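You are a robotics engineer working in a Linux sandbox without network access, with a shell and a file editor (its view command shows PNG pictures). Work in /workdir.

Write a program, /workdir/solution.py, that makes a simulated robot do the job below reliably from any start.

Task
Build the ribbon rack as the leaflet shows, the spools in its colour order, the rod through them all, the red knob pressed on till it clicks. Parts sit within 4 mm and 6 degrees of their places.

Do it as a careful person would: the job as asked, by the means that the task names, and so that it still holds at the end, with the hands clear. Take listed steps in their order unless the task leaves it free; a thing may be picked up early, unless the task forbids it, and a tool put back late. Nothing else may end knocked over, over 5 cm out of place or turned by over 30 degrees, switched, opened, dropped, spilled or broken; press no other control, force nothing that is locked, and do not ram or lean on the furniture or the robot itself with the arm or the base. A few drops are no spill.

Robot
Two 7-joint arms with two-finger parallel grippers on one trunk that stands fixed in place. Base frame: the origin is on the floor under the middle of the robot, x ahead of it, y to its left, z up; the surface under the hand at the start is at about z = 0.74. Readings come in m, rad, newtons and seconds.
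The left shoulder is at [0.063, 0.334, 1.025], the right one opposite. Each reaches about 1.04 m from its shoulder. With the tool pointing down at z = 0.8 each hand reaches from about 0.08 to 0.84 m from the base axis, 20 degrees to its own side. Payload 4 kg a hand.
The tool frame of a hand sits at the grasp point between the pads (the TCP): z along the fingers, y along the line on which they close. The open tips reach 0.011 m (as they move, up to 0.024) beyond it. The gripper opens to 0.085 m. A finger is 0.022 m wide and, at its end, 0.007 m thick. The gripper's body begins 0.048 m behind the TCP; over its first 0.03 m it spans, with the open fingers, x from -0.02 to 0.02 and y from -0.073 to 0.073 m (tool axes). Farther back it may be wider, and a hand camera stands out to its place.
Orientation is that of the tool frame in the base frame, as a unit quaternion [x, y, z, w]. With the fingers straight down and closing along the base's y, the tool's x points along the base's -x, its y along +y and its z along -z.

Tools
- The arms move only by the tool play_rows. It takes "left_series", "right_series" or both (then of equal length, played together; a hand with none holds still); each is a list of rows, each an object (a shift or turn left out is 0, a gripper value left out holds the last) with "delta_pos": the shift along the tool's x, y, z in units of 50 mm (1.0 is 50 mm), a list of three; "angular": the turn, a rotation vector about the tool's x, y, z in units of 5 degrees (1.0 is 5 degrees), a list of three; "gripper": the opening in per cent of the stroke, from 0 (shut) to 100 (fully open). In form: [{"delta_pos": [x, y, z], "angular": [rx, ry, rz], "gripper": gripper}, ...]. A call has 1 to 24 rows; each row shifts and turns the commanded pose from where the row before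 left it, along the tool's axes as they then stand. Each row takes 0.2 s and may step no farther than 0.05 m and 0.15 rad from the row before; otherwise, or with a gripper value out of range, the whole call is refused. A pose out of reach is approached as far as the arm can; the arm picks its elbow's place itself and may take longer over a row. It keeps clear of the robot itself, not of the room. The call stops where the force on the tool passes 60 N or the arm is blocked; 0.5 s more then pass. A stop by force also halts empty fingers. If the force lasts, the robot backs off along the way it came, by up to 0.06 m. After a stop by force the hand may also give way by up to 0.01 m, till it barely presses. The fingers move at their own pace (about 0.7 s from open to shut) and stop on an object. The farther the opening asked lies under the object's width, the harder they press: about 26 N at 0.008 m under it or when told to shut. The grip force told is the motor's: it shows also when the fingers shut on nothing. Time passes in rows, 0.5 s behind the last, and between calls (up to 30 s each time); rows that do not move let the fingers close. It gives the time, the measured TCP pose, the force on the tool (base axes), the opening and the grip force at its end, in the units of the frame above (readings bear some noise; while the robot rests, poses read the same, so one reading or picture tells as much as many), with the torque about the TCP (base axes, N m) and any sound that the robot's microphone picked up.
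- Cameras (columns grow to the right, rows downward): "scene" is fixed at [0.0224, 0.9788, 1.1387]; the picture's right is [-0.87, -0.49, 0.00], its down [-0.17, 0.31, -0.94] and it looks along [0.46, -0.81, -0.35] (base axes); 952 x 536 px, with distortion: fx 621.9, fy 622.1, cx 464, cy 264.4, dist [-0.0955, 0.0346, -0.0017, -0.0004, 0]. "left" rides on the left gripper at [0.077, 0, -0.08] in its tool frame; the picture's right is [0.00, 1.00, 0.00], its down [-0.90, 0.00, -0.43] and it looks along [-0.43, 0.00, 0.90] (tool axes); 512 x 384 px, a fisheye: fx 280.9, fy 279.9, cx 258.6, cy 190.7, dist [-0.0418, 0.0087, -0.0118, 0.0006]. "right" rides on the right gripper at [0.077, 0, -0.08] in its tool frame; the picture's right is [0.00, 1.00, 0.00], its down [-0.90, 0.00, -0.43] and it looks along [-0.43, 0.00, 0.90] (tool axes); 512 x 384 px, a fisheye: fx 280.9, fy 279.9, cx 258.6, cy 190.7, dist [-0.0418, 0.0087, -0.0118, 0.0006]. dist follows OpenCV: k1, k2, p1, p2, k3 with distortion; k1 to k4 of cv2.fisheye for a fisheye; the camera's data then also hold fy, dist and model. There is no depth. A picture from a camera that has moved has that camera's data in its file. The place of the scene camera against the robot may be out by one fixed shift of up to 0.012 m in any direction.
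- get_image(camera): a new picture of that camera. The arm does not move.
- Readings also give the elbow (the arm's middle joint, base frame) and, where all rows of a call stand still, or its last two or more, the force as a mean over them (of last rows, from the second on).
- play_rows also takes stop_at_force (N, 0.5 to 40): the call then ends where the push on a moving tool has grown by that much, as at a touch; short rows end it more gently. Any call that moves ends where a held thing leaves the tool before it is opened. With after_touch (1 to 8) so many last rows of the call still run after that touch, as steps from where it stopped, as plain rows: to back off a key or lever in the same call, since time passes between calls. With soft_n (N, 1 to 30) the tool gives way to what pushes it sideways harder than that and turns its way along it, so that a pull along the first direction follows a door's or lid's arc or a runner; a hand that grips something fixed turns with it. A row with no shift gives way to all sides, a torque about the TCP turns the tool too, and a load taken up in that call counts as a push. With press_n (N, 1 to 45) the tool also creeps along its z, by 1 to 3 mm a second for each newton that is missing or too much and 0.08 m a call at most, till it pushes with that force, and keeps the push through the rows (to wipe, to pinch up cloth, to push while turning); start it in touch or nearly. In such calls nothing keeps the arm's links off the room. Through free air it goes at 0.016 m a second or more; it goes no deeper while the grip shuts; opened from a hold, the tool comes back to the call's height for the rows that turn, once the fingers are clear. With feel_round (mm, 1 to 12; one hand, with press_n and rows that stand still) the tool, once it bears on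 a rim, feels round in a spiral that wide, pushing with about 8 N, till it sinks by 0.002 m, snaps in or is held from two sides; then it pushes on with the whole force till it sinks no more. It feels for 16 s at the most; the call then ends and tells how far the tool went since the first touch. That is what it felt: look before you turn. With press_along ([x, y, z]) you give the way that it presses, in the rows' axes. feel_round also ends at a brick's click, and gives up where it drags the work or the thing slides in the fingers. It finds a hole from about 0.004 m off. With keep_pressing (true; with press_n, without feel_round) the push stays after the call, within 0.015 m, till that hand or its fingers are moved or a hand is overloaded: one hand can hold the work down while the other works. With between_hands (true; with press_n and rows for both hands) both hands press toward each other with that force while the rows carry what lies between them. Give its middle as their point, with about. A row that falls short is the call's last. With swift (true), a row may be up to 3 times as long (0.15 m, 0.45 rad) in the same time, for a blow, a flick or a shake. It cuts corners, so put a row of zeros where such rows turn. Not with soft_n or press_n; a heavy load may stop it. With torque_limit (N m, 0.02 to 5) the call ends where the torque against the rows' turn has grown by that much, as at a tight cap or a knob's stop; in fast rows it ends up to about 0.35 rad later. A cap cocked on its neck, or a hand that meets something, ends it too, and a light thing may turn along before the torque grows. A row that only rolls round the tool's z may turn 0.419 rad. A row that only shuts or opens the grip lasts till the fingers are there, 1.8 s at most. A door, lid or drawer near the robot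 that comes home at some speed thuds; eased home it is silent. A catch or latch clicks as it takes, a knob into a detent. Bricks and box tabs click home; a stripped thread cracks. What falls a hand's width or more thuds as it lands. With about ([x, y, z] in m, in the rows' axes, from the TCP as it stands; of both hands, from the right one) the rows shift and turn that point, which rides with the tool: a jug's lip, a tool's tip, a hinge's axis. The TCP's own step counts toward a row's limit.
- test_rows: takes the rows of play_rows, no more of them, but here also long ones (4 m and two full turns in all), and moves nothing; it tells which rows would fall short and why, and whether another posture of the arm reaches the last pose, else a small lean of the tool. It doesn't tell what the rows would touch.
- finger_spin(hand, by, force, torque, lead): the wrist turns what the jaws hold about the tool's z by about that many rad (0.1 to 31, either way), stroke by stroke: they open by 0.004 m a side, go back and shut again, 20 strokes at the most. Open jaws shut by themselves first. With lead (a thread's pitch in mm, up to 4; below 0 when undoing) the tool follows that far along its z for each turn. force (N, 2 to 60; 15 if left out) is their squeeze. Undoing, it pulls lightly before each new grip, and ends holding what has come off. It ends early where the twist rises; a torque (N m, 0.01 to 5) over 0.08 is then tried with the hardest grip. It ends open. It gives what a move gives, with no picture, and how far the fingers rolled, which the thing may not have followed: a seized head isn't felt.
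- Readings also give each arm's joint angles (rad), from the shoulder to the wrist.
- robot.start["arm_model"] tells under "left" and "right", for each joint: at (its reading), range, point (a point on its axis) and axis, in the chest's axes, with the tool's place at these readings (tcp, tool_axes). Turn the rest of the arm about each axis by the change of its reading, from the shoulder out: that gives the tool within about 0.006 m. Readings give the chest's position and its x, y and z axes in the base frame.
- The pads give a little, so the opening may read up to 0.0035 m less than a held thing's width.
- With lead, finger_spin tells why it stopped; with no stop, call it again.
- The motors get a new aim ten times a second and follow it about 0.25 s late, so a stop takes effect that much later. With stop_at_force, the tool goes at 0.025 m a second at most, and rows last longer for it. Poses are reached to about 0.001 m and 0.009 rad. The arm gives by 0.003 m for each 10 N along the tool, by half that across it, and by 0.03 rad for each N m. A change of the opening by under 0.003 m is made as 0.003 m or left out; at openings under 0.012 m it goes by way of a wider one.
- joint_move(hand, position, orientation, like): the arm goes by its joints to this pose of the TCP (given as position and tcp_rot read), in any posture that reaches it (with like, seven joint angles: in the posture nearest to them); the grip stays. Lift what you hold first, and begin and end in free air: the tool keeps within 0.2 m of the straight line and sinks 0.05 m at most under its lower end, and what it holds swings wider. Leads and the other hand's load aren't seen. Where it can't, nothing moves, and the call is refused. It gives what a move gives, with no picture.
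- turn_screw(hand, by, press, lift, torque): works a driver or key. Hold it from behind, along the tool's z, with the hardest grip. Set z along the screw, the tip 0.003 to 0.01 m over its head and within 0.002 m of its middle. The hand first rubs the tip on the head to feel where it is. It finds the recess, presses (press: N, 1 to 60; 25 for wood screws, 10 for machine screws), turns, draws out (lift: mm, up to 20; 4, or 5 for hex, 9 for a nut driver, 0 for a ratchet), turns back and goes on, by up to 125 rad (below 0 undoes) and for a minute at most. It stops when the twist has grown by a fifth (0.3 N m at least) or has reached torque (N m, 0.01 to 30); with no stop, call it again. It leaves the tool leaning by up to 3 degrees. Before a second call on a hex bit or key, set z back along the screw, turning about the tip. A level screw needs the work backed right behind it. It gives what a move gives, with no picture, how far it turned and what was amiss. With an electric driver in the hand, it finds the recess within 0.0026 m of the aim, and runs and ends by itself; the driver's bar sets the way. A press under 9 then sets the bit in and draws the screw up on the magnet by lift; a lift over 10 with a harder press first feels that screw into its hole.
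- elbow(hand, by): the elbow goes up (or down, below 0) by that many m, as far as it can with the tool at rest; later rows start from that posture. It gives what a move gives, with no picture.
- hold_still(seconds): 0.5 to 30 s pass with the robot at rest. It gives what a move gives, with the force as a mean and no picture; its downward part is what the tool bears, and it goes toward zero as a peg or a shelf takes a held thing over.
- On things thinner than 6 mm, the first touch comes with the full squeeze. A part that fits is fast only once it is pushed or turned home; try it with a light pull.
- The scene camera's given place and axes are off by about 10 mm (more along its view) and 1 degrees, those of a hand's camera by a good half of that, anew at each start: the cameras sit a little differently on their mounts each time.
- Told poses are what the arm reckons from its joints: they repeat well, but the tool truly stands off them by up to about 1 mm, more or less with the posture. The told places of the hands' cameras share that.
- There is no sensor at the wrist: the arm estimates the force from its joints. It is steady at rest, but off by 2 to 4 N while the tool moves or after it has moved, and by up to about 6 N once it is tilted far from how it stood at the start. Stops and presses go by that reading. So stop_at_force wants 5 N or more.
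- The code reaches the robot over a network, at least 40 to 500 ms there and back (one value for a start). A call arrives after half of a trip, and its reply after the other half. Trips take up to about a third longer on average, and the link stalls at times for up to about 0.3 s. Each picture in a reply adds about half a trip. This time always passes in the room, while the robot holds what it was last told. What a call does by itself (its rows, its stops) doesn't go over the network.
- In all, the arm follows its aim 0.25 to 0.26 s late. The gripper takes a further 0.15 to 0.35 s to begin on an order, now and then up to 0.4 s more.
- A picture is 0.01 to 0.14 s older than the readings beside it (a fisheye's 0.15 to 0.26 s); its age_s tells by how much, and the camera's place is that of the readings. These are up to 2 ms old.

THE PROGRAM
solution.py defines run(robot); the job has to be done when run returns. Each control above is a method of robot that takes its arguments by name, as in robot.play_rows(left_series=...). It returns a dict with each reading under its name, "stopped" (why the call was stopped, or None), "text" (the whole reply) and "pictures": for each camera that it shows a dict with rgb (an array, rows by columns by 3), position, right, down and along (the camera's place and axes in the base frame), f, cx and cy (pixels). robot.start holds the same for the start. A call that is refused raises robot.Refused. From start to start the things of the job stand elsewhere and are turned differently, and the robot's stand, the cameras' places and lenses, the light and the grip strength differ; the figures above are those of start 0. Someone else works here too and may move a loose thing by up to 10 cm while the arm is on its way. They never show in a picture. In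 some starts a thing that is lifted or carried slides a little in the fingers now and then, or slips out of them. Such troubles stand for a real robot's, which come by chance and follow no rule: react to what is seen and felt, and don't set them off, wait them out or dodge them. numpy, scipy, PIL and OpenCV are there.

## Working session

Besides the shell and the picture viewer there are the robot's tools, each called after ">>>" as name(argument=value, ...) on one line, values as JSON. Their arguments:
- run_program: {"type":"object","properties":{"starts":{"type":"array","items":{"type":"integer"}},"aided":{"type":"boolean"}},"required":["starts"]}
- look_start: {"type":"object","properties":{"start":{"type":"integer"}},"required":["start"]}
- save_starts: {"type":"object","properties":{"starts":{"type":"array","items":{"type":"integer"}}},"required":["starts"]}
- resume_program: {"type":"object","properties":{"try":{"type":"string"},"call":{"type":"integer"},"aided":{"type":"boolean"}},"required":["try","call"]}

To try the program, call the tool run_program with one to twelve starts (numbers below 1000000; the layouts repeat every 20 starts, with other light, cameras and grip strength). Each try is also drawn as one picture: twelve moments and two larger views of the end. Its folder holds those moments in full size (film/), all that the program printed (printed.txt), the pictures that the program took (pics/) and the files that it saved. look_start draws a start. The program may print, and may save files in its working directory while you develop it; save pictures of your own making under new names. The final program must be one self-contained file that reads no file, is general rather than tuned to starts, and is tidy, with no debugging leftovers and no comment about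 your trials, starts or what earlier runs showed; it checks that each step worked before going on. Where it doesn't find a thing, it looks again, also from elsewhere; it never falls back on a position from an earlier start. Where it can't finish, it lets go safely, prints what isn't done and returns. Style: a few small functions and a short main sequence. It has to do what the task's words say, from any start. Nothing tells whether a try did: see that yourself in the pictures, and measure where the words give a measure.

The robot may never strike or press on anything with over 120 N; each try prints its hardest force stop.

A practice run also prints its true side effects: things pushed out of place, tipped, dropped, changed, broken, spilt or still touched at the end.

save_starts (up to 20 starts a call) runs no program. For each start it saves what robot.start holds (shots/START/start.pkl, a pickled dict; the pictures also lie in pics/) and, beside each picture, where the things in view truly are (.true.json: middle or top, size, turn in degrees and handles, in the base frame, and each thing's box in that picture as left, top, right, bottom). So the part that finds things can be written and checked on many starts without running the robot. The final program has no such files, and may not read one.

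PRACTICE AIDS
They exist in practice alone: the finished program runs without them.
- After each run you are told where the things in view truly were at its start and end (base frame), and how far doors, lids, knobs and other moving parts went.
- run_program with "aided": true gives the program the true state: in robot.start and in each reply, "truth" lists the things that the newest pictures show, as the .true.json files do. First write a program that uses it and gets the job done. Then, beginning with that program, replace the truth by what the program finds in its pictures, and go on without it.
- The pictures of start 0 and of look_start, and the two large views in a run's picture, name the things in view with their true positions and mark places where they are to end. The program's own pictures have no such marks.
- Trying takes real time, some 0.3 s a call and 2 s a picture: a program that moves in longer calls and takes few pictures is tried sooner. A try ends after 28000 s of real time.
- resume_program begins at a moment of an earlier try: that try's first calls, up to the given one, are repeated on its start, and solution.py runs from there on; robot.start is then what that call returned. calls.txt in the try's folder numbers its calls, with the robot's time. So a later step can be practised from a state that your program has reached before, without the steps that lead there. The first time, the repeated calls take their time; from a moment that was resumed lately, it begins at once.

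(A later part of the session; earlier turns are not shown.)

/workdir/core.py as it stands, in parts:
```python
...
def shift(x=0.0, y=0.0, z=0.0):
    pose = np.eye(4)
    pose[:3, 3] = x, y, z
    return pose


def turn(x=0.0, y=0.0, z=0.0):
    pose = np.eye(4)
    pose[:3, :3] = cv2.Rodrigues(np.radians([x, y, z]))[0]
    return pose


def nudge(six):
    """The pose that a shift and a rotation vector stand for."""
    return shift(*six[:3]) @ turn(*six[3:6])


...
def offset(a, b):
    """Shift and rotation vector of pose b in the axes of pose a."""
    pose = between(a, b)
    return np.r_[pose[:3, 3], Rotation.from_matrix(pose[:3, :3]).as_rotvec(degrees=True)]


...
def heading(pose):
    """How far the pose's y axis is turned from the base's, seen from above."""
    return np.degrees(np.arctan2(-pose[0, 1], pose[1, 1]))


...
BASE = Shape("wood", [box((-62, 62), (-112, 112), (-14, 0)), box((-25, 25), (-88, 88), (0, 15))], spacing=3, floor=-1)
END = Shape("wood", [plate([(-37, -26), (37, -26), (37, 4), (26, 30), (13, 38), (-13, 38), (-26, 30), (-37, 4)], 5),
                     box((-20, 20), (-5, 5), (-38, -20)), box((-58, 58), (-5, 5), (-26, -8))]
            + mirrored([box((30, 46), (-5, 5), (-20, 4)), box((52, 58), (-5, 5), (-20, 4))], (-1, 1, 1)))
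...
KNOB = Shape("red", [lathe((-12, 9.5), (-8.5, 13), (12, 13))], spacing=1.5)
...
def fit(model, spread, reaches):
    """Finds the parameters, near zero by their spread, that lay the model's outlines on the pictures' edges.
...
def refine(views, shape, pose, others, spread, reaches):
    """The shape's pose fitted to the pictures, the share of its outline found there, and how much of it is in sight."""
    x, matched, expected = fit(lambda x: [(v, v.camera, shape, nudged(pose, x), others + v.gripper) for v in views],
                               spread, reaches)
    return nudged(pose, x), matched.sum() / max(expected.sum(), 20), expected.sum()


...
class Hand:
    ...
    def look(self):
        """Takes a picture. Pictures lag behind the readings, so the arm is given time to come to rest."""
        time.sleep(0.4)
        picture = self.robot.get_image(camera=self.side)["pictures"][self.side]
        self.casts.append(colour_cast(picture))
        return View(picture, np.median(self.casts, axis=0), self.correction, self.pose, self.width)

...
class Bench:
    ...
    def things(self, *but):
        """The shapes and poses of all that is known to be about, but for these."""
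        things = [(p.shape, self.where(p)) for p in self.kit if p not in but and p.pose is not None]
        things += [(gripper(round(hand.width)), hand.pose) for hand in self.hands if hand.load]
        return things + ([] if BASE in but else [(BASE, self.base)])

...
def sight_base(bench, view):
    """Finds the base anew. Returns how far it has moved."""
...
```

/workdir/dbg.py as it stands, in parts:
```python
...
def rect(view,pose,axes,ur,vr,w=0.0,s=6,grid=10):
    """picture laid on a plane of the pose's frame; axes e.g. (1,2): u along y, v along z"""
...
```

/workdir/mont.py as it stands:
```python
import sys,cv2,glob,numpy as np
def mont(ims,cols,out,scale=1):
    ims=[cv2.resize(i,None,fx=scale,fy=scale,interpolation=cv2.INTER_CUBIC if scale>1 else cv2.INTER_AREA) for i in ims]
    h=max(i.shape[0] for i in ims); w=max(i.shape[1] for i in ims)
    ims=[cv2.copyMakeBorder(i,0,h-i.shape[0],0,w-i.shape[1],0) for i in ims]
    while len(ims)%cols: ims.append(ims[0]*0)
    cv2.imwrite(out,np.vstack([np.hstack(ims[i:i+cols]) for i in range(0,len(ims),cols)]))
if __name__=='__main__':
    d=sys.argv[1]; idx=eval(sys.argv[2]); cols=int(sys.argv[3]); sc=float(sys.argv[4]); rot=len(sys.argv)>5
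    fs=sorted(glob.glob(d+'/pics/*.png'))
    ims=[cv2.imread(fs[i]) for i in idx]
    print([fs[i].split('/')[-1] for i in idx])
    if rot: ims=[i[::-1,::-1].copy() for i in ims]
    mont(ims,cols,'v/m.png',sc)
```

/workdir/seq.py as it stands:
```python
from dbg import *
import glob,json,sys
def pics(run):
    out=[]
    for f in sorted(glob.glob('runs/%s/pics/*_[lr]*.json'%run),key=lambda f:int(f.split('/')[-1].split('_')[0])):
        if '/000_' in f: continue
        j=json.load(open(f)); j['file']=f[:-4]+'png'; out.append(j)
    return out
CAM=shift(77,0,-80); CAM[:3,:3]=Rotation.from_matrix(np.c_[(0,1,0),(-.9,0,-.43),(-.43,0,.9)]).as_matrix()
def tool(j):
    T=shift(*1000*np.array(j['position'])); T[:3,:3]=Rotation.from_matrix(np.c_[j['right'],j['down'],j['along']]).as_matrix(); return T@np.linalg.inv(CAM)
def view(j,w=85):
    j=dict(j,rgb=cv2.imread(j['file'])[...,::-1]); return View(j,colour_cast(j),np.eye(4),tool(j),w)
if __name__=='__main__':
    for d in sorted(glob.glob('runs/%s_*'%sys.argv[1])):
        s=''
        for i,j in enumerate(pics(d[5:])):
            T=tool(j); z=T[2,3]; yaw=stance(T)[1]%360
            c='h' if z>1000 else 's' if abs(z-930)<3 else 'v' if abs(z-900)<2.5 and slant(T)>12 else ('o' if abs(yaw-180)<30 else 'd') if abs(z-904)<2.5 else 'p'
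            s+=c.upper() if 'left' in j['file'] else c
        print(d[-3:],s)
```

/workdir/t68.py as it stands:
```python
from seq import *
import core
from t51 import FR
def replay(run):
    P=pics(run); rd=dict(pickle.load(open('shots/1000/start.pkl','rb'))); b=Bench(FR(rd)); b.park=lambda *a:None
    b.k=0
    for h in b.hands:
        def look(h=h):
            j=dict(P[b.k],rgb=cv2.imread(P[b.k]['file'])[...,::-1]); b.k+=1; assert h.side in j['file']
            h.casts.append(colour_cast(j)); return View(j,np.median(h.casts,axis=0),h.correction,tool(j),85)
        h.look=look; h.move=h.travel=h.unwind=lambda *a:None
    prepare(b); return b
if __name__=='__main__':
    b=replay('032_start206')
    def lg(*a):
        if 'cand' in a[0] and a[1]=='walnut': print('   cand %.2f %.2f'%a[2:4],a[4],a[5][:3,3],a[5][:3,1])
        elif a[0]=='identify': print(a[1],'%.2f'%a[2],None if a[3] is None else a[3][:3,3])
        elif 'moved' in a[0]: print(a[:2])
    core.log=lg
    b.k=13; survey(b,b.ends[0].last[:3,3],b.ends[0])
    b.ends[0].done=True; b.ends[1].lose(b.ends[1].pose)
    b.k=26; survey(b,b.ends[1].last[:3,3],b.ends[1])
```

```bash
cd /workdir && sed -n 880,1330p solution.py
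```

```text
    if share < 0.5 or LEAFLET.gap(bench.middle, pose[None, :3, 3]) < -10:
        return
    if part.kind.round:
        pose = pose @ turn(y=np.degrees(np.arctan2(pose[2, 0], pose[2, 2])))
    sunk = BOARD - part.kind.holder[:, 2].min() - pose[2, 3]
    if abs(pose[2, 1]) < 0.15 and abs(sunk) < 15:
        holder, stored = Shape("grey", [part.kind.holder]), shift(z=sunk) @ level(pose)
        for _ in range(2):
            stored, as_stored, _ = refine(views, part.shape, stored, bench.things() + [(holder, stored)], FLAT, (5, 2))
        if as_stored > share - 0.15:
            pose, part.holder = level(stored), [(holder, stored)]
    part.pose = pose
    if part in bench.parts[:-1]:
        misses = np.array([offset(bench.base @ part.place, pose @ twin) for twin in part.kind.twins])
        part.done = np.all(np.linalg.norm(misses.reshape(-1, 2, 3), axis=2) < (3.5, 5), axis=1).any()


def near(pose, spot):
    return np.linalg.norm(pose[:2, 3] - spot[:2]) < 180


def survey(bench, spot, sought):
    """Looks at a spot on the table from three sides, and takes note of what is and is not there."""
    hand = bench.nearer(spot)
    bench.park(bench.other(hand), spot - (0, 60 * hand.sign, 0))
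    views = []
    for x, y, z, lean in ((-35, -120, 190, 0), (60, 20, 190, 0), (-35, 170, 160, 15)):
        x, y = np.clip(spot[:2] + (x, hand.sign * y), *bench.middle[:2, 3] + FREE_AIR)
        views.append(hand.look_from(pointing_down((x, y, TABLE + z), 180) @ turn(x=-hand.sign * lean)))
    loose = [part for part in bench.kit if not part.done and not bench.bearer(part)]
    for part in loose:
        if part.pose is not None and near(part.pose, spot) and not still_there(bench, part, views):
            part.lose(part.pose)
    for part in loose:
        if part.pose is None and (part is sought or near(part.last, spot)):
            identify(bench, part, views, spot)
            if part is not sought and part.pose is not None and not near(part.pose, spot):
                part.lose(part.last)


def find(bench, part):
    """Looks for the part where it was last, then farther and farther off."""
    last = part.last[:3, 3]
    spots = [bench.base[:3, 3] + (x, y, 0) for x in (-110, 50) for y in (-420, -210, 0, 210, 420)]
    for spot in sorted([last] + spots, key=lambda spot: np.linalg.norm(spot - last)):
        survey(bench, spot, part)
        if part.pose is not None and not near(part.pose, spot):
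            part.lose(part.pose)
            survey(bench, part.last[:3, 3], part)
        if part.pose is not None:
            return
    raise Trouble("it is nowhere to be seen")


def find_bore(bench, knob):
    """Looks closely at one face of the knob to tell which way its bore points."""
    hand = bench.nearer(knob.pose[:3, 3])
    bench.park(bench.other(hand), knob.pose[:3, 3])

    def awkward(tool):
        line_of_sight = np.linspace(knob.pose[:3, 3], carry(tool, LENS), 40)
        blocked = any(shape.gap(pose, line_of_sight).min() < 3 for shape, pose in bench.things(knob))
        return abs(hand.twist(tool)) + 130 * blocked

    lookouts = [pointing_down(knob.pose[:3, 3], heading(knob.pose) + yaw, 20) @ shift(z=-110) for yaw in (90, 270)]
    view = hand.look_from(min(lookouts, key=awkward))
    pose = refine([view], KNOB, knob.pose, bench.things(knob), FLAT, (6, 3, 2))[0]
    face = 12 * np.sign(between(pose, view.camera)[1, 3])
    spots = box((-2, 0, 2), face + np.arange(-4, 5), (0,))[:, None]
    middle, rim = (view.brightness(carry(pose, spots + lathe((0, radius), sides=10))) for radius in (2.5, 9))
    hollow = np.max(rim.min(axis=1) - middle.mean(axis=1)) > 0.17
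    if hollow != (face > 0):
        knob.pose = knob.pose @ ABOUT_FACE


def overlook(bench, hand):
    return hand.look_from(bench.base @ pointing_down((-50, 95 * hand.sign, 150), 180))


def inspect(bench, hand):
    """Checks where the rack stands, and that what has been fitted sits in its place."""
    bench.park(bench.other(hand))
    for _ in range(3):
        views = [overlook(bench, hand)]
        try:
            if sight_base(bench, views[0]) < 5:
                break
        except Trouble:
            sight_base(bench, scout(bench, hand))
    loose = [part for part in (bench.bars if bench.rod.done else bench.parts) if part.done]
    for x in (-70, 70):
        loose = [part for part in loose if not still_there(bench, part, views)]
        if not loose:
            return
        views.append(hand.look_from(bench.base @ pointing_down((x, 0, 150), 270)))
    for part in loose:
        if not still_there(bench, part, views):
            part.lose(bench.where(part))


# ---------------------------------------------------------------- getting hold of a part

def offering(hand, roll=60):
    """The pose in which a hand holds a part out for the other one."""
    return shift(430, 30, TABLE + 180) @ turn(x=-roll * hand.sign) @ pointing_down((0, 0, 0), 180)


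def ready(hand, part, grasp):
    return hand is part.hand and any(grasp is hold for hold in part.kind.holds)


def can_offer(hand, part, grasp):
    return hand is not part.hand and (offering(hand) @ np.linalg.inv(grasp.pose))[2, 2] > 0.7


def strain(hand, tool, width, slack, obstacles):
    """How awkward it is for the hand to close its fingers by this slack at this pose."""
    if slant(tool) > 50 or not hand.reaches(tool) or not hand.reaches(hand.cruising(tool @ shift(z=-75))):
        return np.inf
    shape, pose = whole_hand(width + slack), tool @ shift(z=fingertip(width) - fingertip(width + slack) - 3)
    room = [clearance(shape, pose, *thing) for thing in obstacles] + [carry(pose, shape.corners)[:, 2].min() - TABLE]
    return slant(tool) + abs(hand.twist(tool)) / 20 + 6 * np.clip(3 - np.array(room), 0, 25).sum()


def choose_grasp(bench, part):
    """The easiest way to take the part: ready to fit, else to be handed over, else to be laid down elsewhere."""
    holders = [holder for other in bench.kit for holder in other.holder]
    obstacles = bench.things(part) + [(LEAFLET, bench.middle)] + holders
    helper, options = bench.bearer(part), []
    if helper:
        obstacles.append((whole_hand(round(helper.width)), helper.pose))
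    for hand, grasp in itertools.product(bench.hands, part.kind.holds + part.kind.lifts):
        if ready(hand, part, grasp):
            detour = min(70, strain(hand, bench.base @ part.place @ grasp.pose, grasp.width, 0, []))
        else:
            detour = np.inf if helper else 80 if can_offer(hand, part, grasp) else 130
        for twin, slack in itertools.product(part.kind.twins, (16, 7)) if detour < np.inf else ():
            tool = part.pose @ twin @ grasp.pose
            cost = detour - slack + abs(grasp.pose[1, 3]) / 10 + strain(hand, tool, grasp.width, slack, obstacles)
            cost += 25 * sum(np.linalg.norm(offset(tool, miss)) < 15 for miss in part.misses)
            options.append((cost, hand, part.pose @ twin, grasp, slack))
    cost, hand, part.pose, grasp, slack = min(options, key=lambda option: option[0])
    if cost == np.inf:
        part.lose(part.pose)
        raise Trouble("it is out of reach")
    return hand, grasp, slack


def sight(bench, hand, part):
    """Corrects the part's pose by one more picture, unless that shows too little of it."""
    around = bench.things(part) + part.holder
    pose, share, in_sight = refine([hand.look()], part.shape, part.pose, around, FLAT, (12, 8, 5, 3, 2))
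    if in_sight < 50 or share < 0.5 and bench.bearer(part):
        return
    if share < 0.5:
        part.lose(part.pose)
        raise Trouble("it is not where it was")
    part.pose = pose


def take(bench, part):
    """Takes the part from where it lies, or from the other hand."""
    helper = bench.bearer(part)
    hand, grasp, slack = choose_grasp(bench, part)
    if not helper:
        bench.park(bench.other(hand), part.pose[:3, 3])
    hand.travel(part.pose @ grasp.pose @ shift(z=-75))
    sight(bench, hand, part)
    tool = part.pose @ grasp.pose
    hand.move(tool @ shift(z=-45), grasp.width + slack)
    try:
        sight(bench, hand, part)
        short = hand.close_on(part.pose @ grasp.pose, grasp.width)
    except Trouble:
        part.misses += [tool, tool @ ABOUT_FACE]
        part.lose(part.last if part.pose is None else part.pose)
        hand.slide(-30 * hand.aim[:3, 2])
        raise
    if helper:
        helper.let_go()
        bench.park(helper)
    hand.load, part.grasp, part.grip = part, grasp, shift(z=short) @ np.linalg.inv(grasp.pose)
    if short > 5:
        part.lose(part.pose)


def offer(bench, hand):
    """Turns the held part upright for the other hand."""
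    part = hand.load
    bench.park(part.hand, offering(hand)[:3, 3])
    hand.travel(offering(hand, 0))
    for roll in (30, 45, 60):
        hand.tuck()
        hand.move(offering(hand, roll))
    part.pose = bench.where(part)


def lay_down(bench, hand):
    """Sets the held part on the table in front of the rack, where both hands reach it."""
    part = hand.load
    for each in (bench.other(hand), hand):
        bench.park(each)
    poses = [shift(*bench.base[:2, 3] - (140, 0), TABLE - carry(rest, part.shape.corners)[:, 2].min()) @ rest @ twin
             for rest in part.kind.rests for twin in part.kind.twins]
    tool = min((pose @ np.linalg.inv(part.grip) for pose in poses), key=lambda t: slant(t) + abs(hand.twist(t)) / 10)
    hand.travel(tool)
    hand.feel(tool[:3, 3] - hand.position)
    part.lose(bench.where(part))
    hand.let_go()


def fetch(bench, part):
    """Gets the part into the hand that is to fit it, held the right way."""
    for _ in range(6):
        hand = bench.bearer(part)
        if not hand:
            if part.pose is None:
                find(bench, part)
            if part is bench.knob:
                find_bore(bench, part)
            take(bench, part)
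        elif part.pose is not None and ready(hand, part, part.grasp):
            return
        elif part.pose is not None and can_offer(hand, part, part.grasp):
            offer(bench, hand)
            take(bench, part)
        else:
            lay_down(bench, hand)
    raise Trouble("it cannot be taken the right way")


# ---------------------------------------------------------------- the steps

def tool_for(bench, part, away):
    """The tool pose that puts the held part so far from its place."""
    return bench.base @ shift(*away) @ part.place @ np.linalg.inv(part.grip)


def convey(bench, part, away):
    """Carries the held part to so far from its place."""
    bench.park(bench.other(part.hand))
    bench.unthread(part.hand)
    part.hand.travel(tool_for(bench, part, away))
    part.hand.move(tool_for(bench, part, away))


def measure(bench, part, *lookouts):
    """Finds how the part sits in the fingers. Returns where the rack stands in the same pictures."""
    hand, helper = part.hand, bench.other(part.hand)
    views = [helper.look_from(bench.base @ lookout) for lookout in lookouts] + [hand.look()]
    ends = [end for end in bench.ends if end.done]
    around, tool, count, fits = bench.things(part, BASE, *ends), hand.pose, len(views), []
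    spread = [3, 0.6, 3, 0.3, 4, 1, *FLAT] + [0.7, 0.7, 0.5] * len(lookouts) + [0, 0, 0]

    def model(grip, x):
        base = nudged(bench.base, x[6:])
        pieces = [(part.shape, tool @ nudge(x) @ grip), (BASE, base)] + [(END, base @ end.place) for end in ends]
        return [(view, shift(*error) @ view.camera, *piece, pieces[:i] + pieces[i + 1:] + around + view.gripper)
                for i, piece in enumerate(pieces) for view, error in zip(views, x[12:].reshape(-1, 3))]

    for slid, swung in itertools.product((0, 10, 20, 28), (0, -10, 10)):
        grip = shift(z=slid) @ turn(y=swung) @ part.grip
        x, matched, expected = fit(functools.partial(model, grip), spread, (12, 8, 5, 3, 2, 2))
        share = matched[:count].sum() / max(expected[:count].sum(), 20) - 0.1 * bool(fits)
        fits.append((share, nudge(x) @ grip, x[6:12], matched[count:].sum() > 0.5 * expected[count:].sum() - 20))
        if share > 0.65:
            break
    share, grip, moved, base_seen = max(fits, key=lambda found: found[0])
    if share < 0.45:
        part.lose(bench.where(part))
        raise Trouble("it has shifted in the fingers")
    part.grip = grip
    if not base_seen or np.linalg.norm(moved[:3]) > 5:
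        raise Trouble("the base is not where it was")
    return level(nudged(bench.base, moved))


def bring(bench, part, away, point=(0, 0, 0)):
    """Shifts the held part till this point of it lies so far from its place."""
    hand = part.hand
    hand.settle(hand.position + carry(bench.base @ shift(*away) @ part.place, point) - carry(bench.where(part), point))


def lower(bench, part, clear, seated):
    """Lowers the part into its place by feel, lining it up once more at the height where it just clears the rack."""
    hand = part.hand
    if hand.feel((clear - bench.astray(part)[2]) * UP):
        raise Trouble("it touched too early")
    bring(bench, part, (0, 0, clear))
    hand.feel(-(clear + 3) * UP)
    for aside in (1.7, -3.4):
        if bench.astray(part)[2] <= seated:
            break
        if part in bench.ends:
            hand.play([hand.aim] * 2, press_n=8, feel_round=3)
        else:
            hand.slide(3 * UP + aside * bench.base[:3, 1])
            hand.feel(-(bench.astray(part)[2] + 3) * UP)
    if bench.astray(part)[2] > seated:
        raise Trouble("it did not go in")
    part.done = True
    hand.let_go()


def seat_end(bench, end):
    convey(bench, end, (0, 150 - end.place[1, 3], 45))
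    bench.base = measure(bench, end, pointing_down((-20, -50, 150), 180))
    bench.park(bench.right, (bench.base @ end.place)[:3, 3])
    end.hand.move(tool_for(bench, end, (0, 0, 55)))
    end.hand.align(tool_for(bench, end, (-22, 0, 40)), (0.4, 0.4, 0.3))
    if sight_base(bench, end.hand.look()) > 3:
        raise Trouble("the base is not where it was")
    bring(bench, end, (0, 0, 40))
    lower(bench, end, clear=16, seated=7.5)


def seat_spool(bench, spool):
    convey(bench, spool, (0, 0, 70))
    measure(bench, spool)
    spool.hand.align(tool_for(bench, spool, (0, 0, 70)), (1, 1, 1))
    lower(bench, spool, clear=25, seated=6)


def seat_bar(bench, bar):
    convey(bench, bar, (0, 0, 65))
    bench.base = measure(bench, bar, pointing_down((70, -170, 150), 180), pointing_down((-20, -170, 150), 180))
    bar.hand.align(tool_for(bench, bar, (0, 0, 45)), (0.3, 1, 0.15))
    lower(bench, bar, clear=26, seated=3.5)


def thread_rod(bench, rod):
    """Pushes the rod through in stages, while the other hand watches that the rack is not dragged along."""
    hand = rod.hand
    convey(bench, rod, (0, 250, 20))
    bench.base = measure(bench, rod, pointing_down((75, 70, 110), 160), pointing_down((-50, 70, 120), 160))
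    view = overlook(bench, bench.right)
    hand.align(tool_for(bench, rod, (0, 240, 0)), (0.2, 2, 0.2))
    bring(bench, rod, (0, 224, 0), (0, -121, 0))
    start, axes = hand.position, bench.base[:3, :3]
    sight_base(bench, view)
    for y in (204, 180, 150, 120, 90, 60, 35, 14, 0):
        hand.feel(start + axes @ (0, y - 224, 1.5 - y / 150) - hand.position)
        if sight_base(bench, bench.right.look()) > 5 or bench.astray(rod)[1] > y + 4:
            raise Trouble("it does not go through")
    rod.done = True
    hand.let_go()


def squeeze(bench, anchor, step):
    """Moves the knob one step along the rod, whose head is held where it is. Returns the force between the hands."""
    along = bench.base[:3, 1]
    bench.right.slide(step * along)
    bench.left.slide((anchor - bench.left.position) @ along * along)
    return (bench.left.force - bench.right.force) @ along / 2


def snap_on(bench, knob):
    """Presses the knob on till it clicks, and tries it with a light pull."""
    bench.base = measure(bench, knob)
    knob.hand.align(tool_for(bench, knob, (0, -30, 0)), (1, 1, 1))
    bring(bench, knob, (0, -22, 0), (0, 12, 0))
    anchor, clicked, force = bench.left.position, False, 0
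    knob.hand.feel(21 * bench.base[:3, 1])
    for _ in range(30):
        depth = bench.astray(knob)[1]
        if clicked or depth > 18 or force > (32 if depth > -7 else 11):
            break
        force = squeeze(bench, anchor, 2)
        clicked = any(hand.heard_click for hand in bench.hands)
    for _ in range(25):
        force = squeeze(bench, anchor, -3)
        if bench.astray(knob)[1] < -17:
            break
        if clicked and force < -5:
            return squeeze(bench, anchor, 3)
    knob.lose(bench.where(knob))
    raise Trouble("it did not click on")


def press_knob(bench, knob):
    """Holds the rod by its head while the knob goes on."""
    convey(bench, knob, (0, -32, 0))
    hold = bench.rod.kind.holds[0]
    head = bench.where(bench.rod) @ hold.pose
    bench.left.travel(head @ shift(z=-75))
    bench.left.move(head @ shift(z=-45), 42)
    bench.left.close_on(head, hold.width)
    try:
        snap_on(bench, knob)
    finally:
        bench.left.let_go()
    knob.done = True
    knob.hand.let_go()


# ---------------------------------------------------------------- the job

STEPS = {"end": seat_end, "spool": seat_spool, "bar": seat_bar, "rod": thread_rod, "knob": press_knob}


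def fit_part(bench, part):
    """Looks the rack over, fetches and fits the part if it is still the next one, and looks again."""
    inspect(bench, bench.other(part.hand) if part.hand.load else part.hand)
    if part.pose is None and not bench.bearer(part):
        find(bench, part)
    if part in bench.to_do()[:1] or bench.bearer(part):
        fetch(bench, part)
        STEPS[part.name.split()[-1]](bench, part)
        inspect(bench, part.hand)


def persist(step, *arguments, tries=8):
    for tries_left in reversed(range(tries)):
        try:
            return step(*arguments)
        except Trouble:
            if not tries_left:
                raise


def prepare(bench):
    """Finds the base with both cameras. Each part will be sought first on the side of the hand that fits it."""
    for hand in bench.hands:
        persist(hand.unwind, bench.middle @ pointing_down((0, 290 * hand.sign, 300), 180))
    for hand in bench.hands:
        persist(calibrate, bench, hand)
    bench.middle = shift(*bench.base[:3, 3])
    for part in bench.kit:
        part.last = shift(-35, 300 * part.hand.sign) @ bench.base


def clear_hands(bench):
    for hand in bench.hands:
        if hand.load:
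            lay_down(bench, hand)
        bench.park(hand)


def run(robot):
    bench = Bench(robot)
    try:
        prepare(bench)
        for _ in range(2 * len(bench.parts)):
            if bench.to_do():
                persist(fit_part, bench, bench.to_do()[0])
    except Trouble as trouble:
        print("Stopped:", trouble)
    with contextlib.suppress(Trouble):
        persist(clear_hands, bench)
    if bench.to_do():
        print("Not fitted:", ", ".join(part.name for part in bench.to_do()))
```

```bash
cd /workdir && OMP_NUM_THREADS=1 python seq.py 033; cat t69.py; ls runs/033_start304; cat chk.py
```

```text
300 hpdppdHPDPPDOSSVPPoPPOOPPoPPOossvpppoopppoopppodopppoopppodopppoOPPooPOOPPooPODOPPppPooooooooooOoppppo
301 hpdppdHPDPPDOSSVPPoPPOOPPoPPOossvpppoopppoodpppoodppodssvpppoopppoopppoODPPooPODODPPooPOODPPppPooooooooooOoppppo
302 hpdppdHPDPPDOSSVPPoPPOOPPoPPOossvpppoopppoopppoopppoopppoopppoOPPooPOODPPooPOOPPppPooooooooooOoppppo
303 hpdppdHPDPPDOSSVPPoPPOssvSSVPPoPoooPPOOPPoPPOossvpppoopppoopppododpppododpppodopppoddOPPooPOOPPooPOOPPppPooooooooooOoppppod
304 hpdppdHPDPPDOSSVPPoPPOOPPoPPOossvpppoopppododpppoodpppodopppoopppodODPPooPODODPPooPODODPPppPooooooooooOoppppo
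305 hpdppdHPDPPDOSSVPPoPPoopPPOOPPoPPOossvpppoopppoopppoopppoopppoopppoOPPooPOOPPooPOODPPppPooooooooooODoppppo
318 hpdppdHPDPPDOSSVPPoPPOOPPoPPOossvpppoopppododpppoopppoopppoopppoOPPooPOOPPooPOOPPppPooooooooooOoppppo
319 hpdppdHPDPPDOSSVPPoPPOOPPoPPOossvpppoopppoopppoopppoopppoopppoOPPooPODODPPooPOODPPppPooooooooooOoppppo
326 hpdppdHPDPPDOSSVPPoPPOOPPoPPOossvpppoopppoopppoopppoopppoopppoOPPooPOODPPooPODODPPppPooooooooooOoppppo
329 hpdppdHPDPPDOSSVPPoPPOOPPoPPOossvpppoopppoopppododpppoopppoopppoOPPooPOOPPooPOOPPppPooooooooooOoppppod
332 hpdppdHPDPPDOSSVPPoPPOOPPoPPOossvpppoopppodopppoopppoopppodopppoOPPooPODODPPooPODODPPppPooooooooooOoppppo
337 hpdppdHPDPPDOSSVPPoPPOOPPoPPOossvpppoopppooppossvpppoopppoopppoopppoODPPooPOOPPooPOOPPppPooooooooooODoppppo
from t68 import *
for k in sys.argv[1:]:
    b=replay('032_start'+k); P=pics('032_start'+k); t0=time.process_time()
    b.k=13; survey(b,b.ends[0].last[:3,3],b.ends[0])
    for e in b.ends: e.done=True
    b.k=next(i for i,j in enumerate(P) if 'right' in j['file'] and abs(tool(j)[2,3]-930)<3); survey(b,b.parts[2].last[:3,3],b.parts[2])
    print(k,'missing',[p.name for p in b.kit if p.pose is None],'no holder',[p.name for p in b.kit if not p.holder],'%.0fs'%(time.process_time()-t0))
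calls.txt
film
film.png
pics
printed.txt
solution.py
import numpy as np,glob,cv2
from mont import mont
# x y z yaw of: base, end, bar, end, bar, six spools, rod, knob (copied from run_program's reply)
E={300:"427 187 754 -97;439 282 780 -97;476 180 773 -97;415 91 780 -97;378 192 773 -97;437 260 783 172;434 231 783 173;430 202 783 173;426 173 783 173;423 144 783 172;417 114 783 173;427 191 783 173;412 73 783 -7",
301:"545 67 754 -91;546 163 780 -91;496 68 773 -91;543 -29 780 -91;594 66 773 -91;545 141 783 -1;545 111 783 -1;545 83 783 -1;545 54 783 179;543 24 783 -1;545 -5 783 179;544 71 783 -1;543 -48 783 179",
302:"426 22 754 -87;421 117 780 -87;475 24 773 -87;431 -74 780 -87;377 19 773 -87;423 95 783 -177;424 66 783 -177;426 37 783 -177;427 9 783 -177;429 -20 783 -177;430 -49 783 -177;426 26 783 3;432 -93 783 5",
303:"539 180 754 -90;539 84 780 -90;587 180 773 -90;538 276 780 -90;489 180 773 -90;539 254 783 -180;539 225 783 -180;540 196 783 -180;540 167 783 -180;539 138 783 0;540 109 783 -180;538 184 783 0;538 65 783 1",
304:"476 60 754 -87;480 -36 780 -87;524 62 773 93;471 156 780 -87;427 57 773 93;473 133 783 -177;474 104 783 -177;476 76 783 -177;477 46 783 -178;478 17 783 3;480 -11 783 -177;475 64 783 3;481 -55 783 176",
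305:"495 66 754 -93;501 162 780 -93;544 63 773 -93;490 -30 780 -93;447 68 773 -93;498 140 783 -3;498 110 783 177;495 81 783 -3;495 53 783 177;492 24 783 -3;492 -5 783 177;495 70 783 -3;489 -49 783 177",
318:"488 22 754 -81;503 -73 780 -81;536 29 773 99;472 117 780 -81;440 14 773 99;477 95 783 -171;481 66 783 -171;484 37 783 9;490 9 783 9;494 -20 783 9;500 -48 783 -171;487 26 783 -171;507 -91 783 -171",
319:"532 69 754 -99;547 164 780 -99;580 62 773 -99;516 -26 780 -99;484 76 773 -99;544 142 783 171;539 113 783 171;535 85 783 171;530 56 783 171;526 27 783 171;521 -2 783 171;532 74 783 171;514 -43 783 171",
326:"546 72 754 -99;531 -23 780 -99;594 64 773 -99;560 167 780 -99;497 79 773 -99;556 145 783 -9;552 116 783 171;548 87 783 171;544 58 783 171;540 30 783 171;535 1 783 171;547 76 783 171;529 -41 783 171",
329:"436 38 754 -96;425 -58 780 -96;484 31 773 84;446 133 780 -96;387 42 773 84;444 110 783 174;441 82 783 174;438 53 783 174;435 24 783 174;430 -5 783 -6;429 -34 783 174;436 42 783 -6;423 -77 783 174",
332:"472 131 754 -80;456 225 780 -80;520 138 773 -80;488 36 780 -80;424 121 773 -80;460 203 783 -170;464 174 783 10;470 146 783 -170;475 117 783 -170;479 89 783 10;485 60 783 -170;472 135 783 10;492 18 783 -173",
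337:"540 56 754 -78;521 150 780 -78;492 46 773 -78;560 -38 780 -78;588 65 773 -78;526 128 783 -168;532 99 783 -168;537 71 782 -168;544 43 783 -168;548 14 783 12;556 -14 783 -168;539 60 783 12;563 -56 783 -168"}
ims=[]
for k,s in E.items():
    A=np.array([r.split() for r in s.split(';')],float); b,A=A[0],A[1:]; h=np.radians(b[3]+90); c,n=np.cos(h),np.sin(h)
    P=(A[:,:3]-b[:3])@np.array([[c,-n,0],[n,c,0],[0,0,1]])
    G=[(0,96*np.sign(P[0,1]),26),(49*np.sign(P[1,0]),0,19),(0,-96*np.sign(P[0,1]),26),(-49*np.sign(P[1,0]),0,19)]+[(0,72.5-29*i,29.5) for i in range(6)]+[(0,4,29.5),(0,-115,29.5)]
    ang=(A[:,3]-b[3]-np.r_[[0]*4,[90]*8]+90)%180-90
    pics=sorted(glob.glob('runs/033_start%d/pics/*_[lr]*.png'%k))
    print(k,'worst mm %.1f'%np.linalg.norm(P-G,axis=1).max(),'worst deg',abs(ang).max(),'rod-knob %.1f'%(P[-2,1]-P[-1,1]),'pictures',len(pics))
    im=cv2.imread(pics[-1])[20:250,0:330]; cv2.putText(im,str(k),(4,20),0,0.6,(0,255,255),2); ims.append(im)
mont(ims,4,'v/m.png',1)
```

```bash
cd /workdir && cat > t70.py <<'E'
from seq import *
P=pics('033_start304'); V=[view(j) for j in P[-1:]]
base=shift(476,60,754)@turn(z=3); knob=base@shift(0,-115,29.5); ends=[(END,base@shift(0,y,26)) for y in (-96,96)]
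for v in V:
    x,m,e=fit(lambda x:[(v,v.told@nudge(x),BASE,base,ends+[(KNOB,knob)]+v.gripper)],[8,8,8,.7,.7,.7],(25,20,12,6,3,2,2)); v.camera=v.told@nudge(x); print('base',m,e)
for a in (0,-7,7):
    p,share,n=refine(V,KNOB,knob@turn(z=a),ends+[(BASE,base)],(3,3,3,8,8,8),(6,3,2,2,2,2)); print('from',a,'knob',offset(knob,p).round(1),round(share,2),n)
    p,share,n=refine(V,KNOB,knob@turn(z=a),ends+[(BASE,base)],(3,3,3,.02,.02,.02),(6,3,2,2,2,2)); print('  held at',a,offset(knob,p).round(1),round(share,2),n)
ims=[cv2.resize(rect(v,base,(1,0),(-150,-70),(-30,30),29.5,s=8),(640,480)) for v in V]
ims.append(cv2.resize(cv2.imread(P[-1]['file']),(640,480)))
mont(ims,2,'v/m304.png',1)
for r in (301,337,303,305):
    P=pics('033_start%d'%r)
    print(r,[(i,'L' if 'left' in j['file'] else 'R',int(tool(j)[2,3])) for i,j in enumerate(P) if (r in (301,337) and 40<=i<=62) or (r in (303,305) and 15<=i<=40)])
E
OMP_NUM_THREADS=1 python t70.py
```

```text
base [96] [160]
from 0 knob [-0.4 -2.2  0.4  1.3 -0.   1.6] 0.07 44
  held at 0 [-0.1 -2.2  0.3  0.   0.   0. ] 0.07 44
from -7 knob [-0.2 -1.6  0.3  1.5 -0.1 -7. ] 0.05 43
  held at -7 [-0.2 -1.7  0.3  0.  -0.  -7. ] 0.05 42
from 7 knob [-1.4 -2.5  0.6 -0.6 -0.   9. ] 0.11 46
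  held at 7 [-1.7 -2.5  0.6 -0.  -0.   7. ] 0.11 44
301 [(40, 'R', 856), (41, 'R', 903), (42, 'R', 903), (43, 'R', 904), (44, 'R', 864), (45, 'R', 822), (46, 'R', 855), (47, 'R', 903), (48, 'R', 903), (49, 'R', 905), (50, 'R', 863), (51, 'R', 821), (52, 'R', 904), (53, 'R', 904), (54, 'R', 930), (55, 'R', 929), (56, 'R', 900), (57, 'R', 864), (58, 'R', 822), (59, 'R', 855), (60, 'R', 904), (61, 'R', 904), (62, 'R', 865)]
337 [(40, 'R', 856), (41, 'R', 904), (42, 'R', 904), (43, 'R', 865), (44, 'R', 822), (45, 'R', 904), (46, 'R', 930), (47, 'R', 930), (48, 'R', 901), (49, 'R', 861), (50, 'R', 815), (51, 'R', 855), (52, 'R', 904), (53, 'R', 904), (54, 'R', 863), (55, 'R', 822), (56, 'R', 856), (57, 'R', 903), (58, 'R', 903), (59, 'R', 864), (60, 'R', 822), (61, 'R', 856), (62, 'R', 904)]
303 [(15, 'L', 899), (16, 'L', 887), (17, 'L', 858), (18, 'R', 904), (19, 'L', 853), (20, 'L', 850), (21, 'L', 903), (22, 'R', 930), (23, 'R', 930), (24, 'R', 900), (25, 'L', 929), (26, 'L', 930), (27, 'L', 899), (28, 'L', 886), (29, 'L', 856), (30, 'R', 905), (31, 'L', 852), (32, 'R', 904), (33, 'R', 904), (34, 'R', 904), (35, 'L', 861), (36, 'L', 861), (37, 'L', 902), (38, 'L', 902), (39, 'L', 887), (40, 'L', 857)]
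305 [(15, 'L', 899), (16, 'L', 888), (17, 'L', 857), (18, 'R', 903), (19, 'L', 854), (20, 'L', 849), (21, 'R', 905), (22, 'R', 903), (23, 'R', 906), (24, 'L', 854), (25, 'L', 858), (26, 'L', 903), (27, 'L', 903), (28, 'L', 888), (29, 'L', 858), (30, 'R', 904), (31, 'L', 854), (32, 'L', 868), (33, 'L', 903), (34, 'R', 906), (35, 'R', 929), (36, 'R', 929), (37, 'R', 898), (38, 'R', 865), (39, 'R', 822), (40, 'R', 856)]
```

View /workdir/v/m304.png

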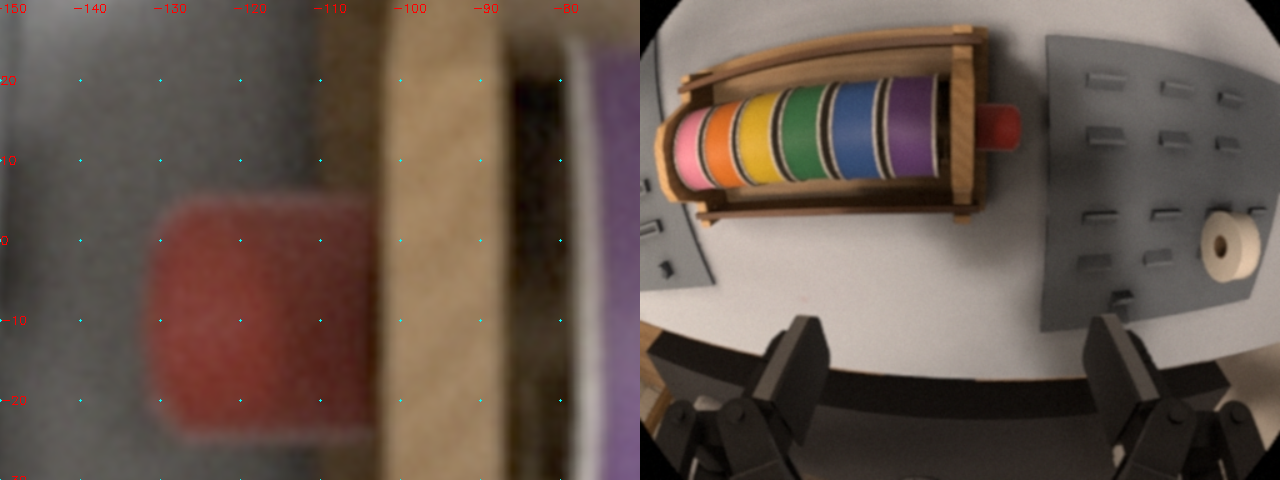

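```bash
cd /workdir && cat t68.py && cat > t71.py <<'E'
from t68 import *
b=replay('033_start304'); P=pics('033_start304')
v=view(P[-1]); v.camera=v.told@b.right.correction
for p in b.parts: p.done=True; p.pose=b.base@p.place
print('moved',sight_base(b,v),b.base[:3,3].round(1),heading(b.base))
knob=b.base@b.knob.place
for a in (0,-7,7):
    p,share,n=refine([v],KNOB,knob@turn(z=a),b.things(b.knob),(3,3,3,8,8,8),(6,3,2,2,2,2)); print('from',a,'knob',offset(knob,p).round(1),round(share,2),n)
ims=[cv2.resize(rect(v,b.base,(1,0),(-150,-70),(-30,30),29.5,s=8),(640,480))]
mont(ims,1,'v/m304.png',1)
ims=[]
for run,idx in ((301,(51,52,54,58)),(337,(44,45,46,50)),(303,(20,21,22,25)),(305,(20,21,22,24))):
    P=pics('033_start%d'%run)
    for i in idx:
        im=cv2.resize(cv2.imread(P[i]['file']),(400,300),interpolation=cv2.INTER_AREA); cv2.putText(im,'%d p%d'%(run,i),(4,20),0,0.6,(0,255,255),2); ims.append(im)
mont(ims,4,'v/m.png',1)
E
OMP_NUM_THREADS=1 python t71.py
```

```text
from seq import *
import core
from t51 import FR
def replay(run):
    P=pics(run); rd=dict(pickle.load(open('shots/1000/start.pkl','rb'))); b=Bench(FR(rd)); b.park=lambda *a:None
    b.k=0
    for h in b.hands:
        def look(h=h):
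            j=dict(P[b.k],rgb=cv2.imread(P[b.k]['file'])[...,::-1]); b.k+=1; assert h.side in j['file']
            h.casts.append(colour_cast(j)); return View(j,np.median(h.casts,axis=0),h.correction,tool(j),85)
        h.look=look; h.move=h.travel=h.unwind=lambda *a:None
    prepare(b); return b
if __name__=='__main__':
    b=replay('032_start206')
    def lg(*a):
        if 'cand' in a[0] and a[1]=='walnut': print('   cand %.2f %.2f'%a[2:4],a[4],a[5][:3,3],a[5][:3,1])
        elif a[0]=='identify': print(a[1],'%.2f'%a[2],None if a[3] is None else a[3][:3,3])
        elif 'moved' in a[0]: print(a[:2])
    core.log=lg
    b.k=13; survey(b,b.ends[0].last[:3,3],b.ends[0])
    b.ends[0].done=True; b.ends[1].lose(b.ends[1].pose)
    b.k=26; survey(b,b.ends[1].last[:3,3],b.ends[1])
moved 2.1605870596697767 [474.9  59.8 754. ] 2.8310729942190846
from 0 knob [-0.1  0.1  0.1 -0.5  0.1 -0.2] 0.82 45
from -7 knob [-0.1  0.1 -0.  -0.3 -0.2 -1.3] 0.82 45
from 7 knob [-0.1 -0.1  0.  -1.5 -0.2  0.7] 0.84 43
```

View /workdir/v/m.png

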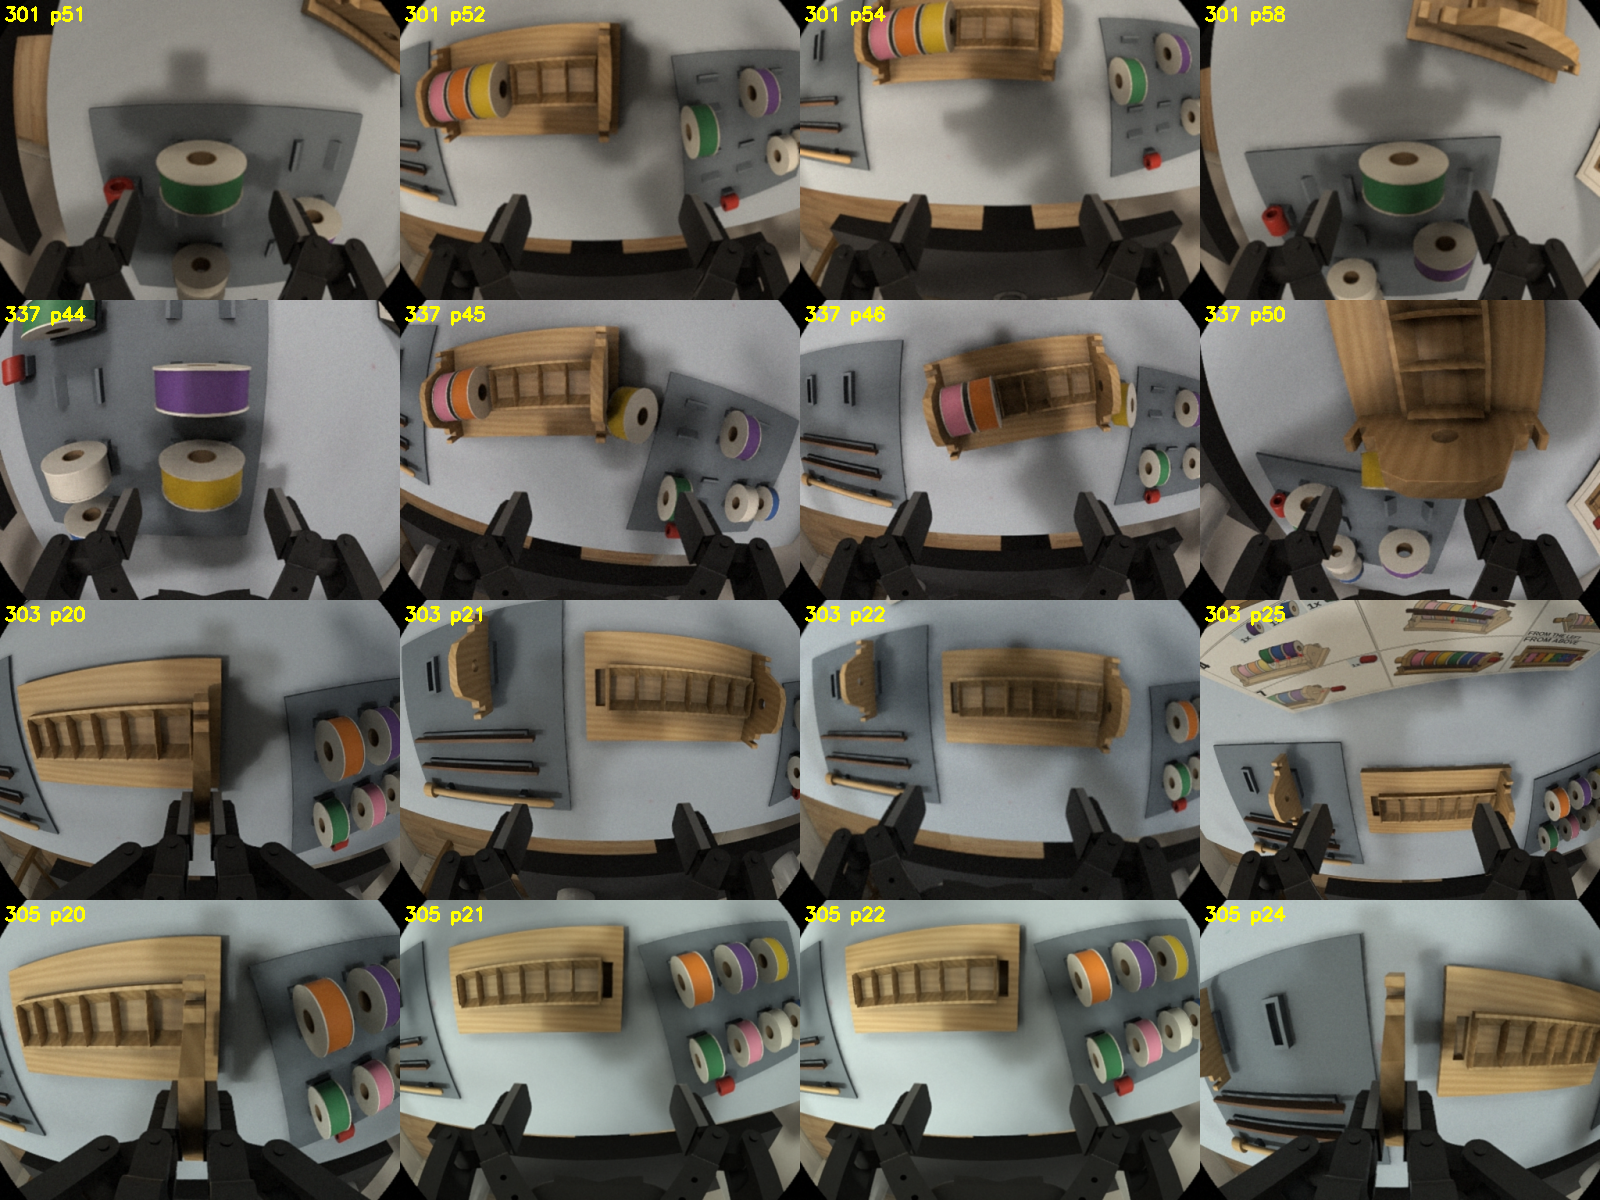

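```bash
cd /workdir && cat > t72.py <<'E'
from seq import *
ims=[]
for run,idx in ((303,(21,23,24,28,29,31,32,37)),):
    P=pics('033_start%d'%run)
    for i in idx:
        im=cv2.imread(P[i]['file']); cv2.putText(im,'%d p%d'%(run,i),(4,20),0,0.6,(0,255,255),2); ims.append(im)
mont(ims,4,'v/m.png',1)
for run,a,b in ((303,20,22),(303,29,37),(305,20,22),(301,51,53),(337,44,46)):
    L=[l.split() for l in open('runs/033_start%d/calls.txt'%run)]; G=[k for k,l in enumerate(L) if l[-1]=='get_image']
    print(run,[(l[0],l[1],l[-1][0]) for l in L[G[a]:G[b]]])
E
OMP_NUM_THREADS=1 python t72.py
```

```text
303 [('54', '117.7', 'g'), ('55', '119.0', 'p'), ('56', '119.9', 'p'), ('57', '120.7', 'p'), ('58', '123.2', 'p'), ('59', '124.5', 'p'), ('60', '125.7', 'p'), ('61', '127.9', 'p'), ('62', '128.5', 'g'), ('63', '131.3', 'p'), ('64', '134.3', 'p')]
303 [('81', '167.5', 'g'), ('82', '169.3', 'p'), ('83', '170.2', 'p'), ('84', '171.1', 'p'), ('85', '173.5', 'p'), ('86', '175.0', 'p'), ('87', '176.7', 'p'), ('88', '179.3', 'p'), ('89', '180.6', 'p'), ('90', '183.1', 'p'), ('91', '183.7', 'g'), ('92', '184.3', 'g'), ('93', '186.4', 'p'), ('94', '188.6', 'p'), ('95', '189.8', 'p'), ('96', '190.4', 'g'), ('97', '191.4', 'p'), ('98', '192.0', 'g'), ('99', '194.2', 'p'), ('100', '196.3', 'p'), ('101', '197.6', 'p'), ('102', '199.7', 'p'), ('103', '200.3', 'g'), ('104', '200.9', 'g'), ('105', '204.3', 'p'), ('106', '207.0', 'p'), ('107', '208.1', 'p'), ('108', '208.6', 'g'), ('109', '210.0', 'p'), ('110', '210.8', 'p'), ('111', '211.7', 'p'), ('112', '212.6', 'p'), ('113', '213.4', 'p'), ('114', '216.1', 'p'), ('115', '217.0', 'p'), ('116', '217.8', 'p'), ('117', '220.2', 'p'), ('118', '221.5', 'p'), ('119', '223.0', 'p'), ('120', '224.7', 'p')]
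305 [('58', '116.5', 'g'), ('59', '117.7', 'p'), ('60', '118.6', 'p'), ('61', '121.3', 'p'), ('62', '122.2', 'p'), ('63', '123.0', 'p'), ('64', '124.0', 'p'), ('65', '124.9', 'p'), ('66', '125.7', 'p'), ('67', '126.6', 'p'), ('68', '128.4', 'p'), ('69', '145.6', 'p'), ('70', '162.4', 'p'), ('71', '164.2', 'p'), ('72', '168.3', 'p'), ('73', '171.5', 'p'), ('74', '172.0', 'g'), ('75', '173.8', 'p')]
301 [('204', '361.4', 'g'), ('205', '362.4', 'p'), ('206', '364.9', 'p'), ('207', '366.9', 'p'), ('208', '368.6', 'p'), ('209', '370.2', 'p'), ('210', '371.9', 'p'), ('211', '375.1', 'p'), ('212', '375.7', 'g'), ('213', '379.4', 'p')]
337 [('169', '329.7', 'g'), ('170', '331.0', 'p'), ('171', '332.0', 'p'), ('172', '333.0', 'p'), ('173', '334.1', 'p'), ('174', '336.6', 'p'), ('175', '338.7', 'p'), ('176', '340.5', 'p'), ('177', '343.4', 'p'), ('178', '345.2', 'p'), ('179', '348.2', 'p'), ('180', '348.9', 'g'), ('181', '351.1', 'p')]
```

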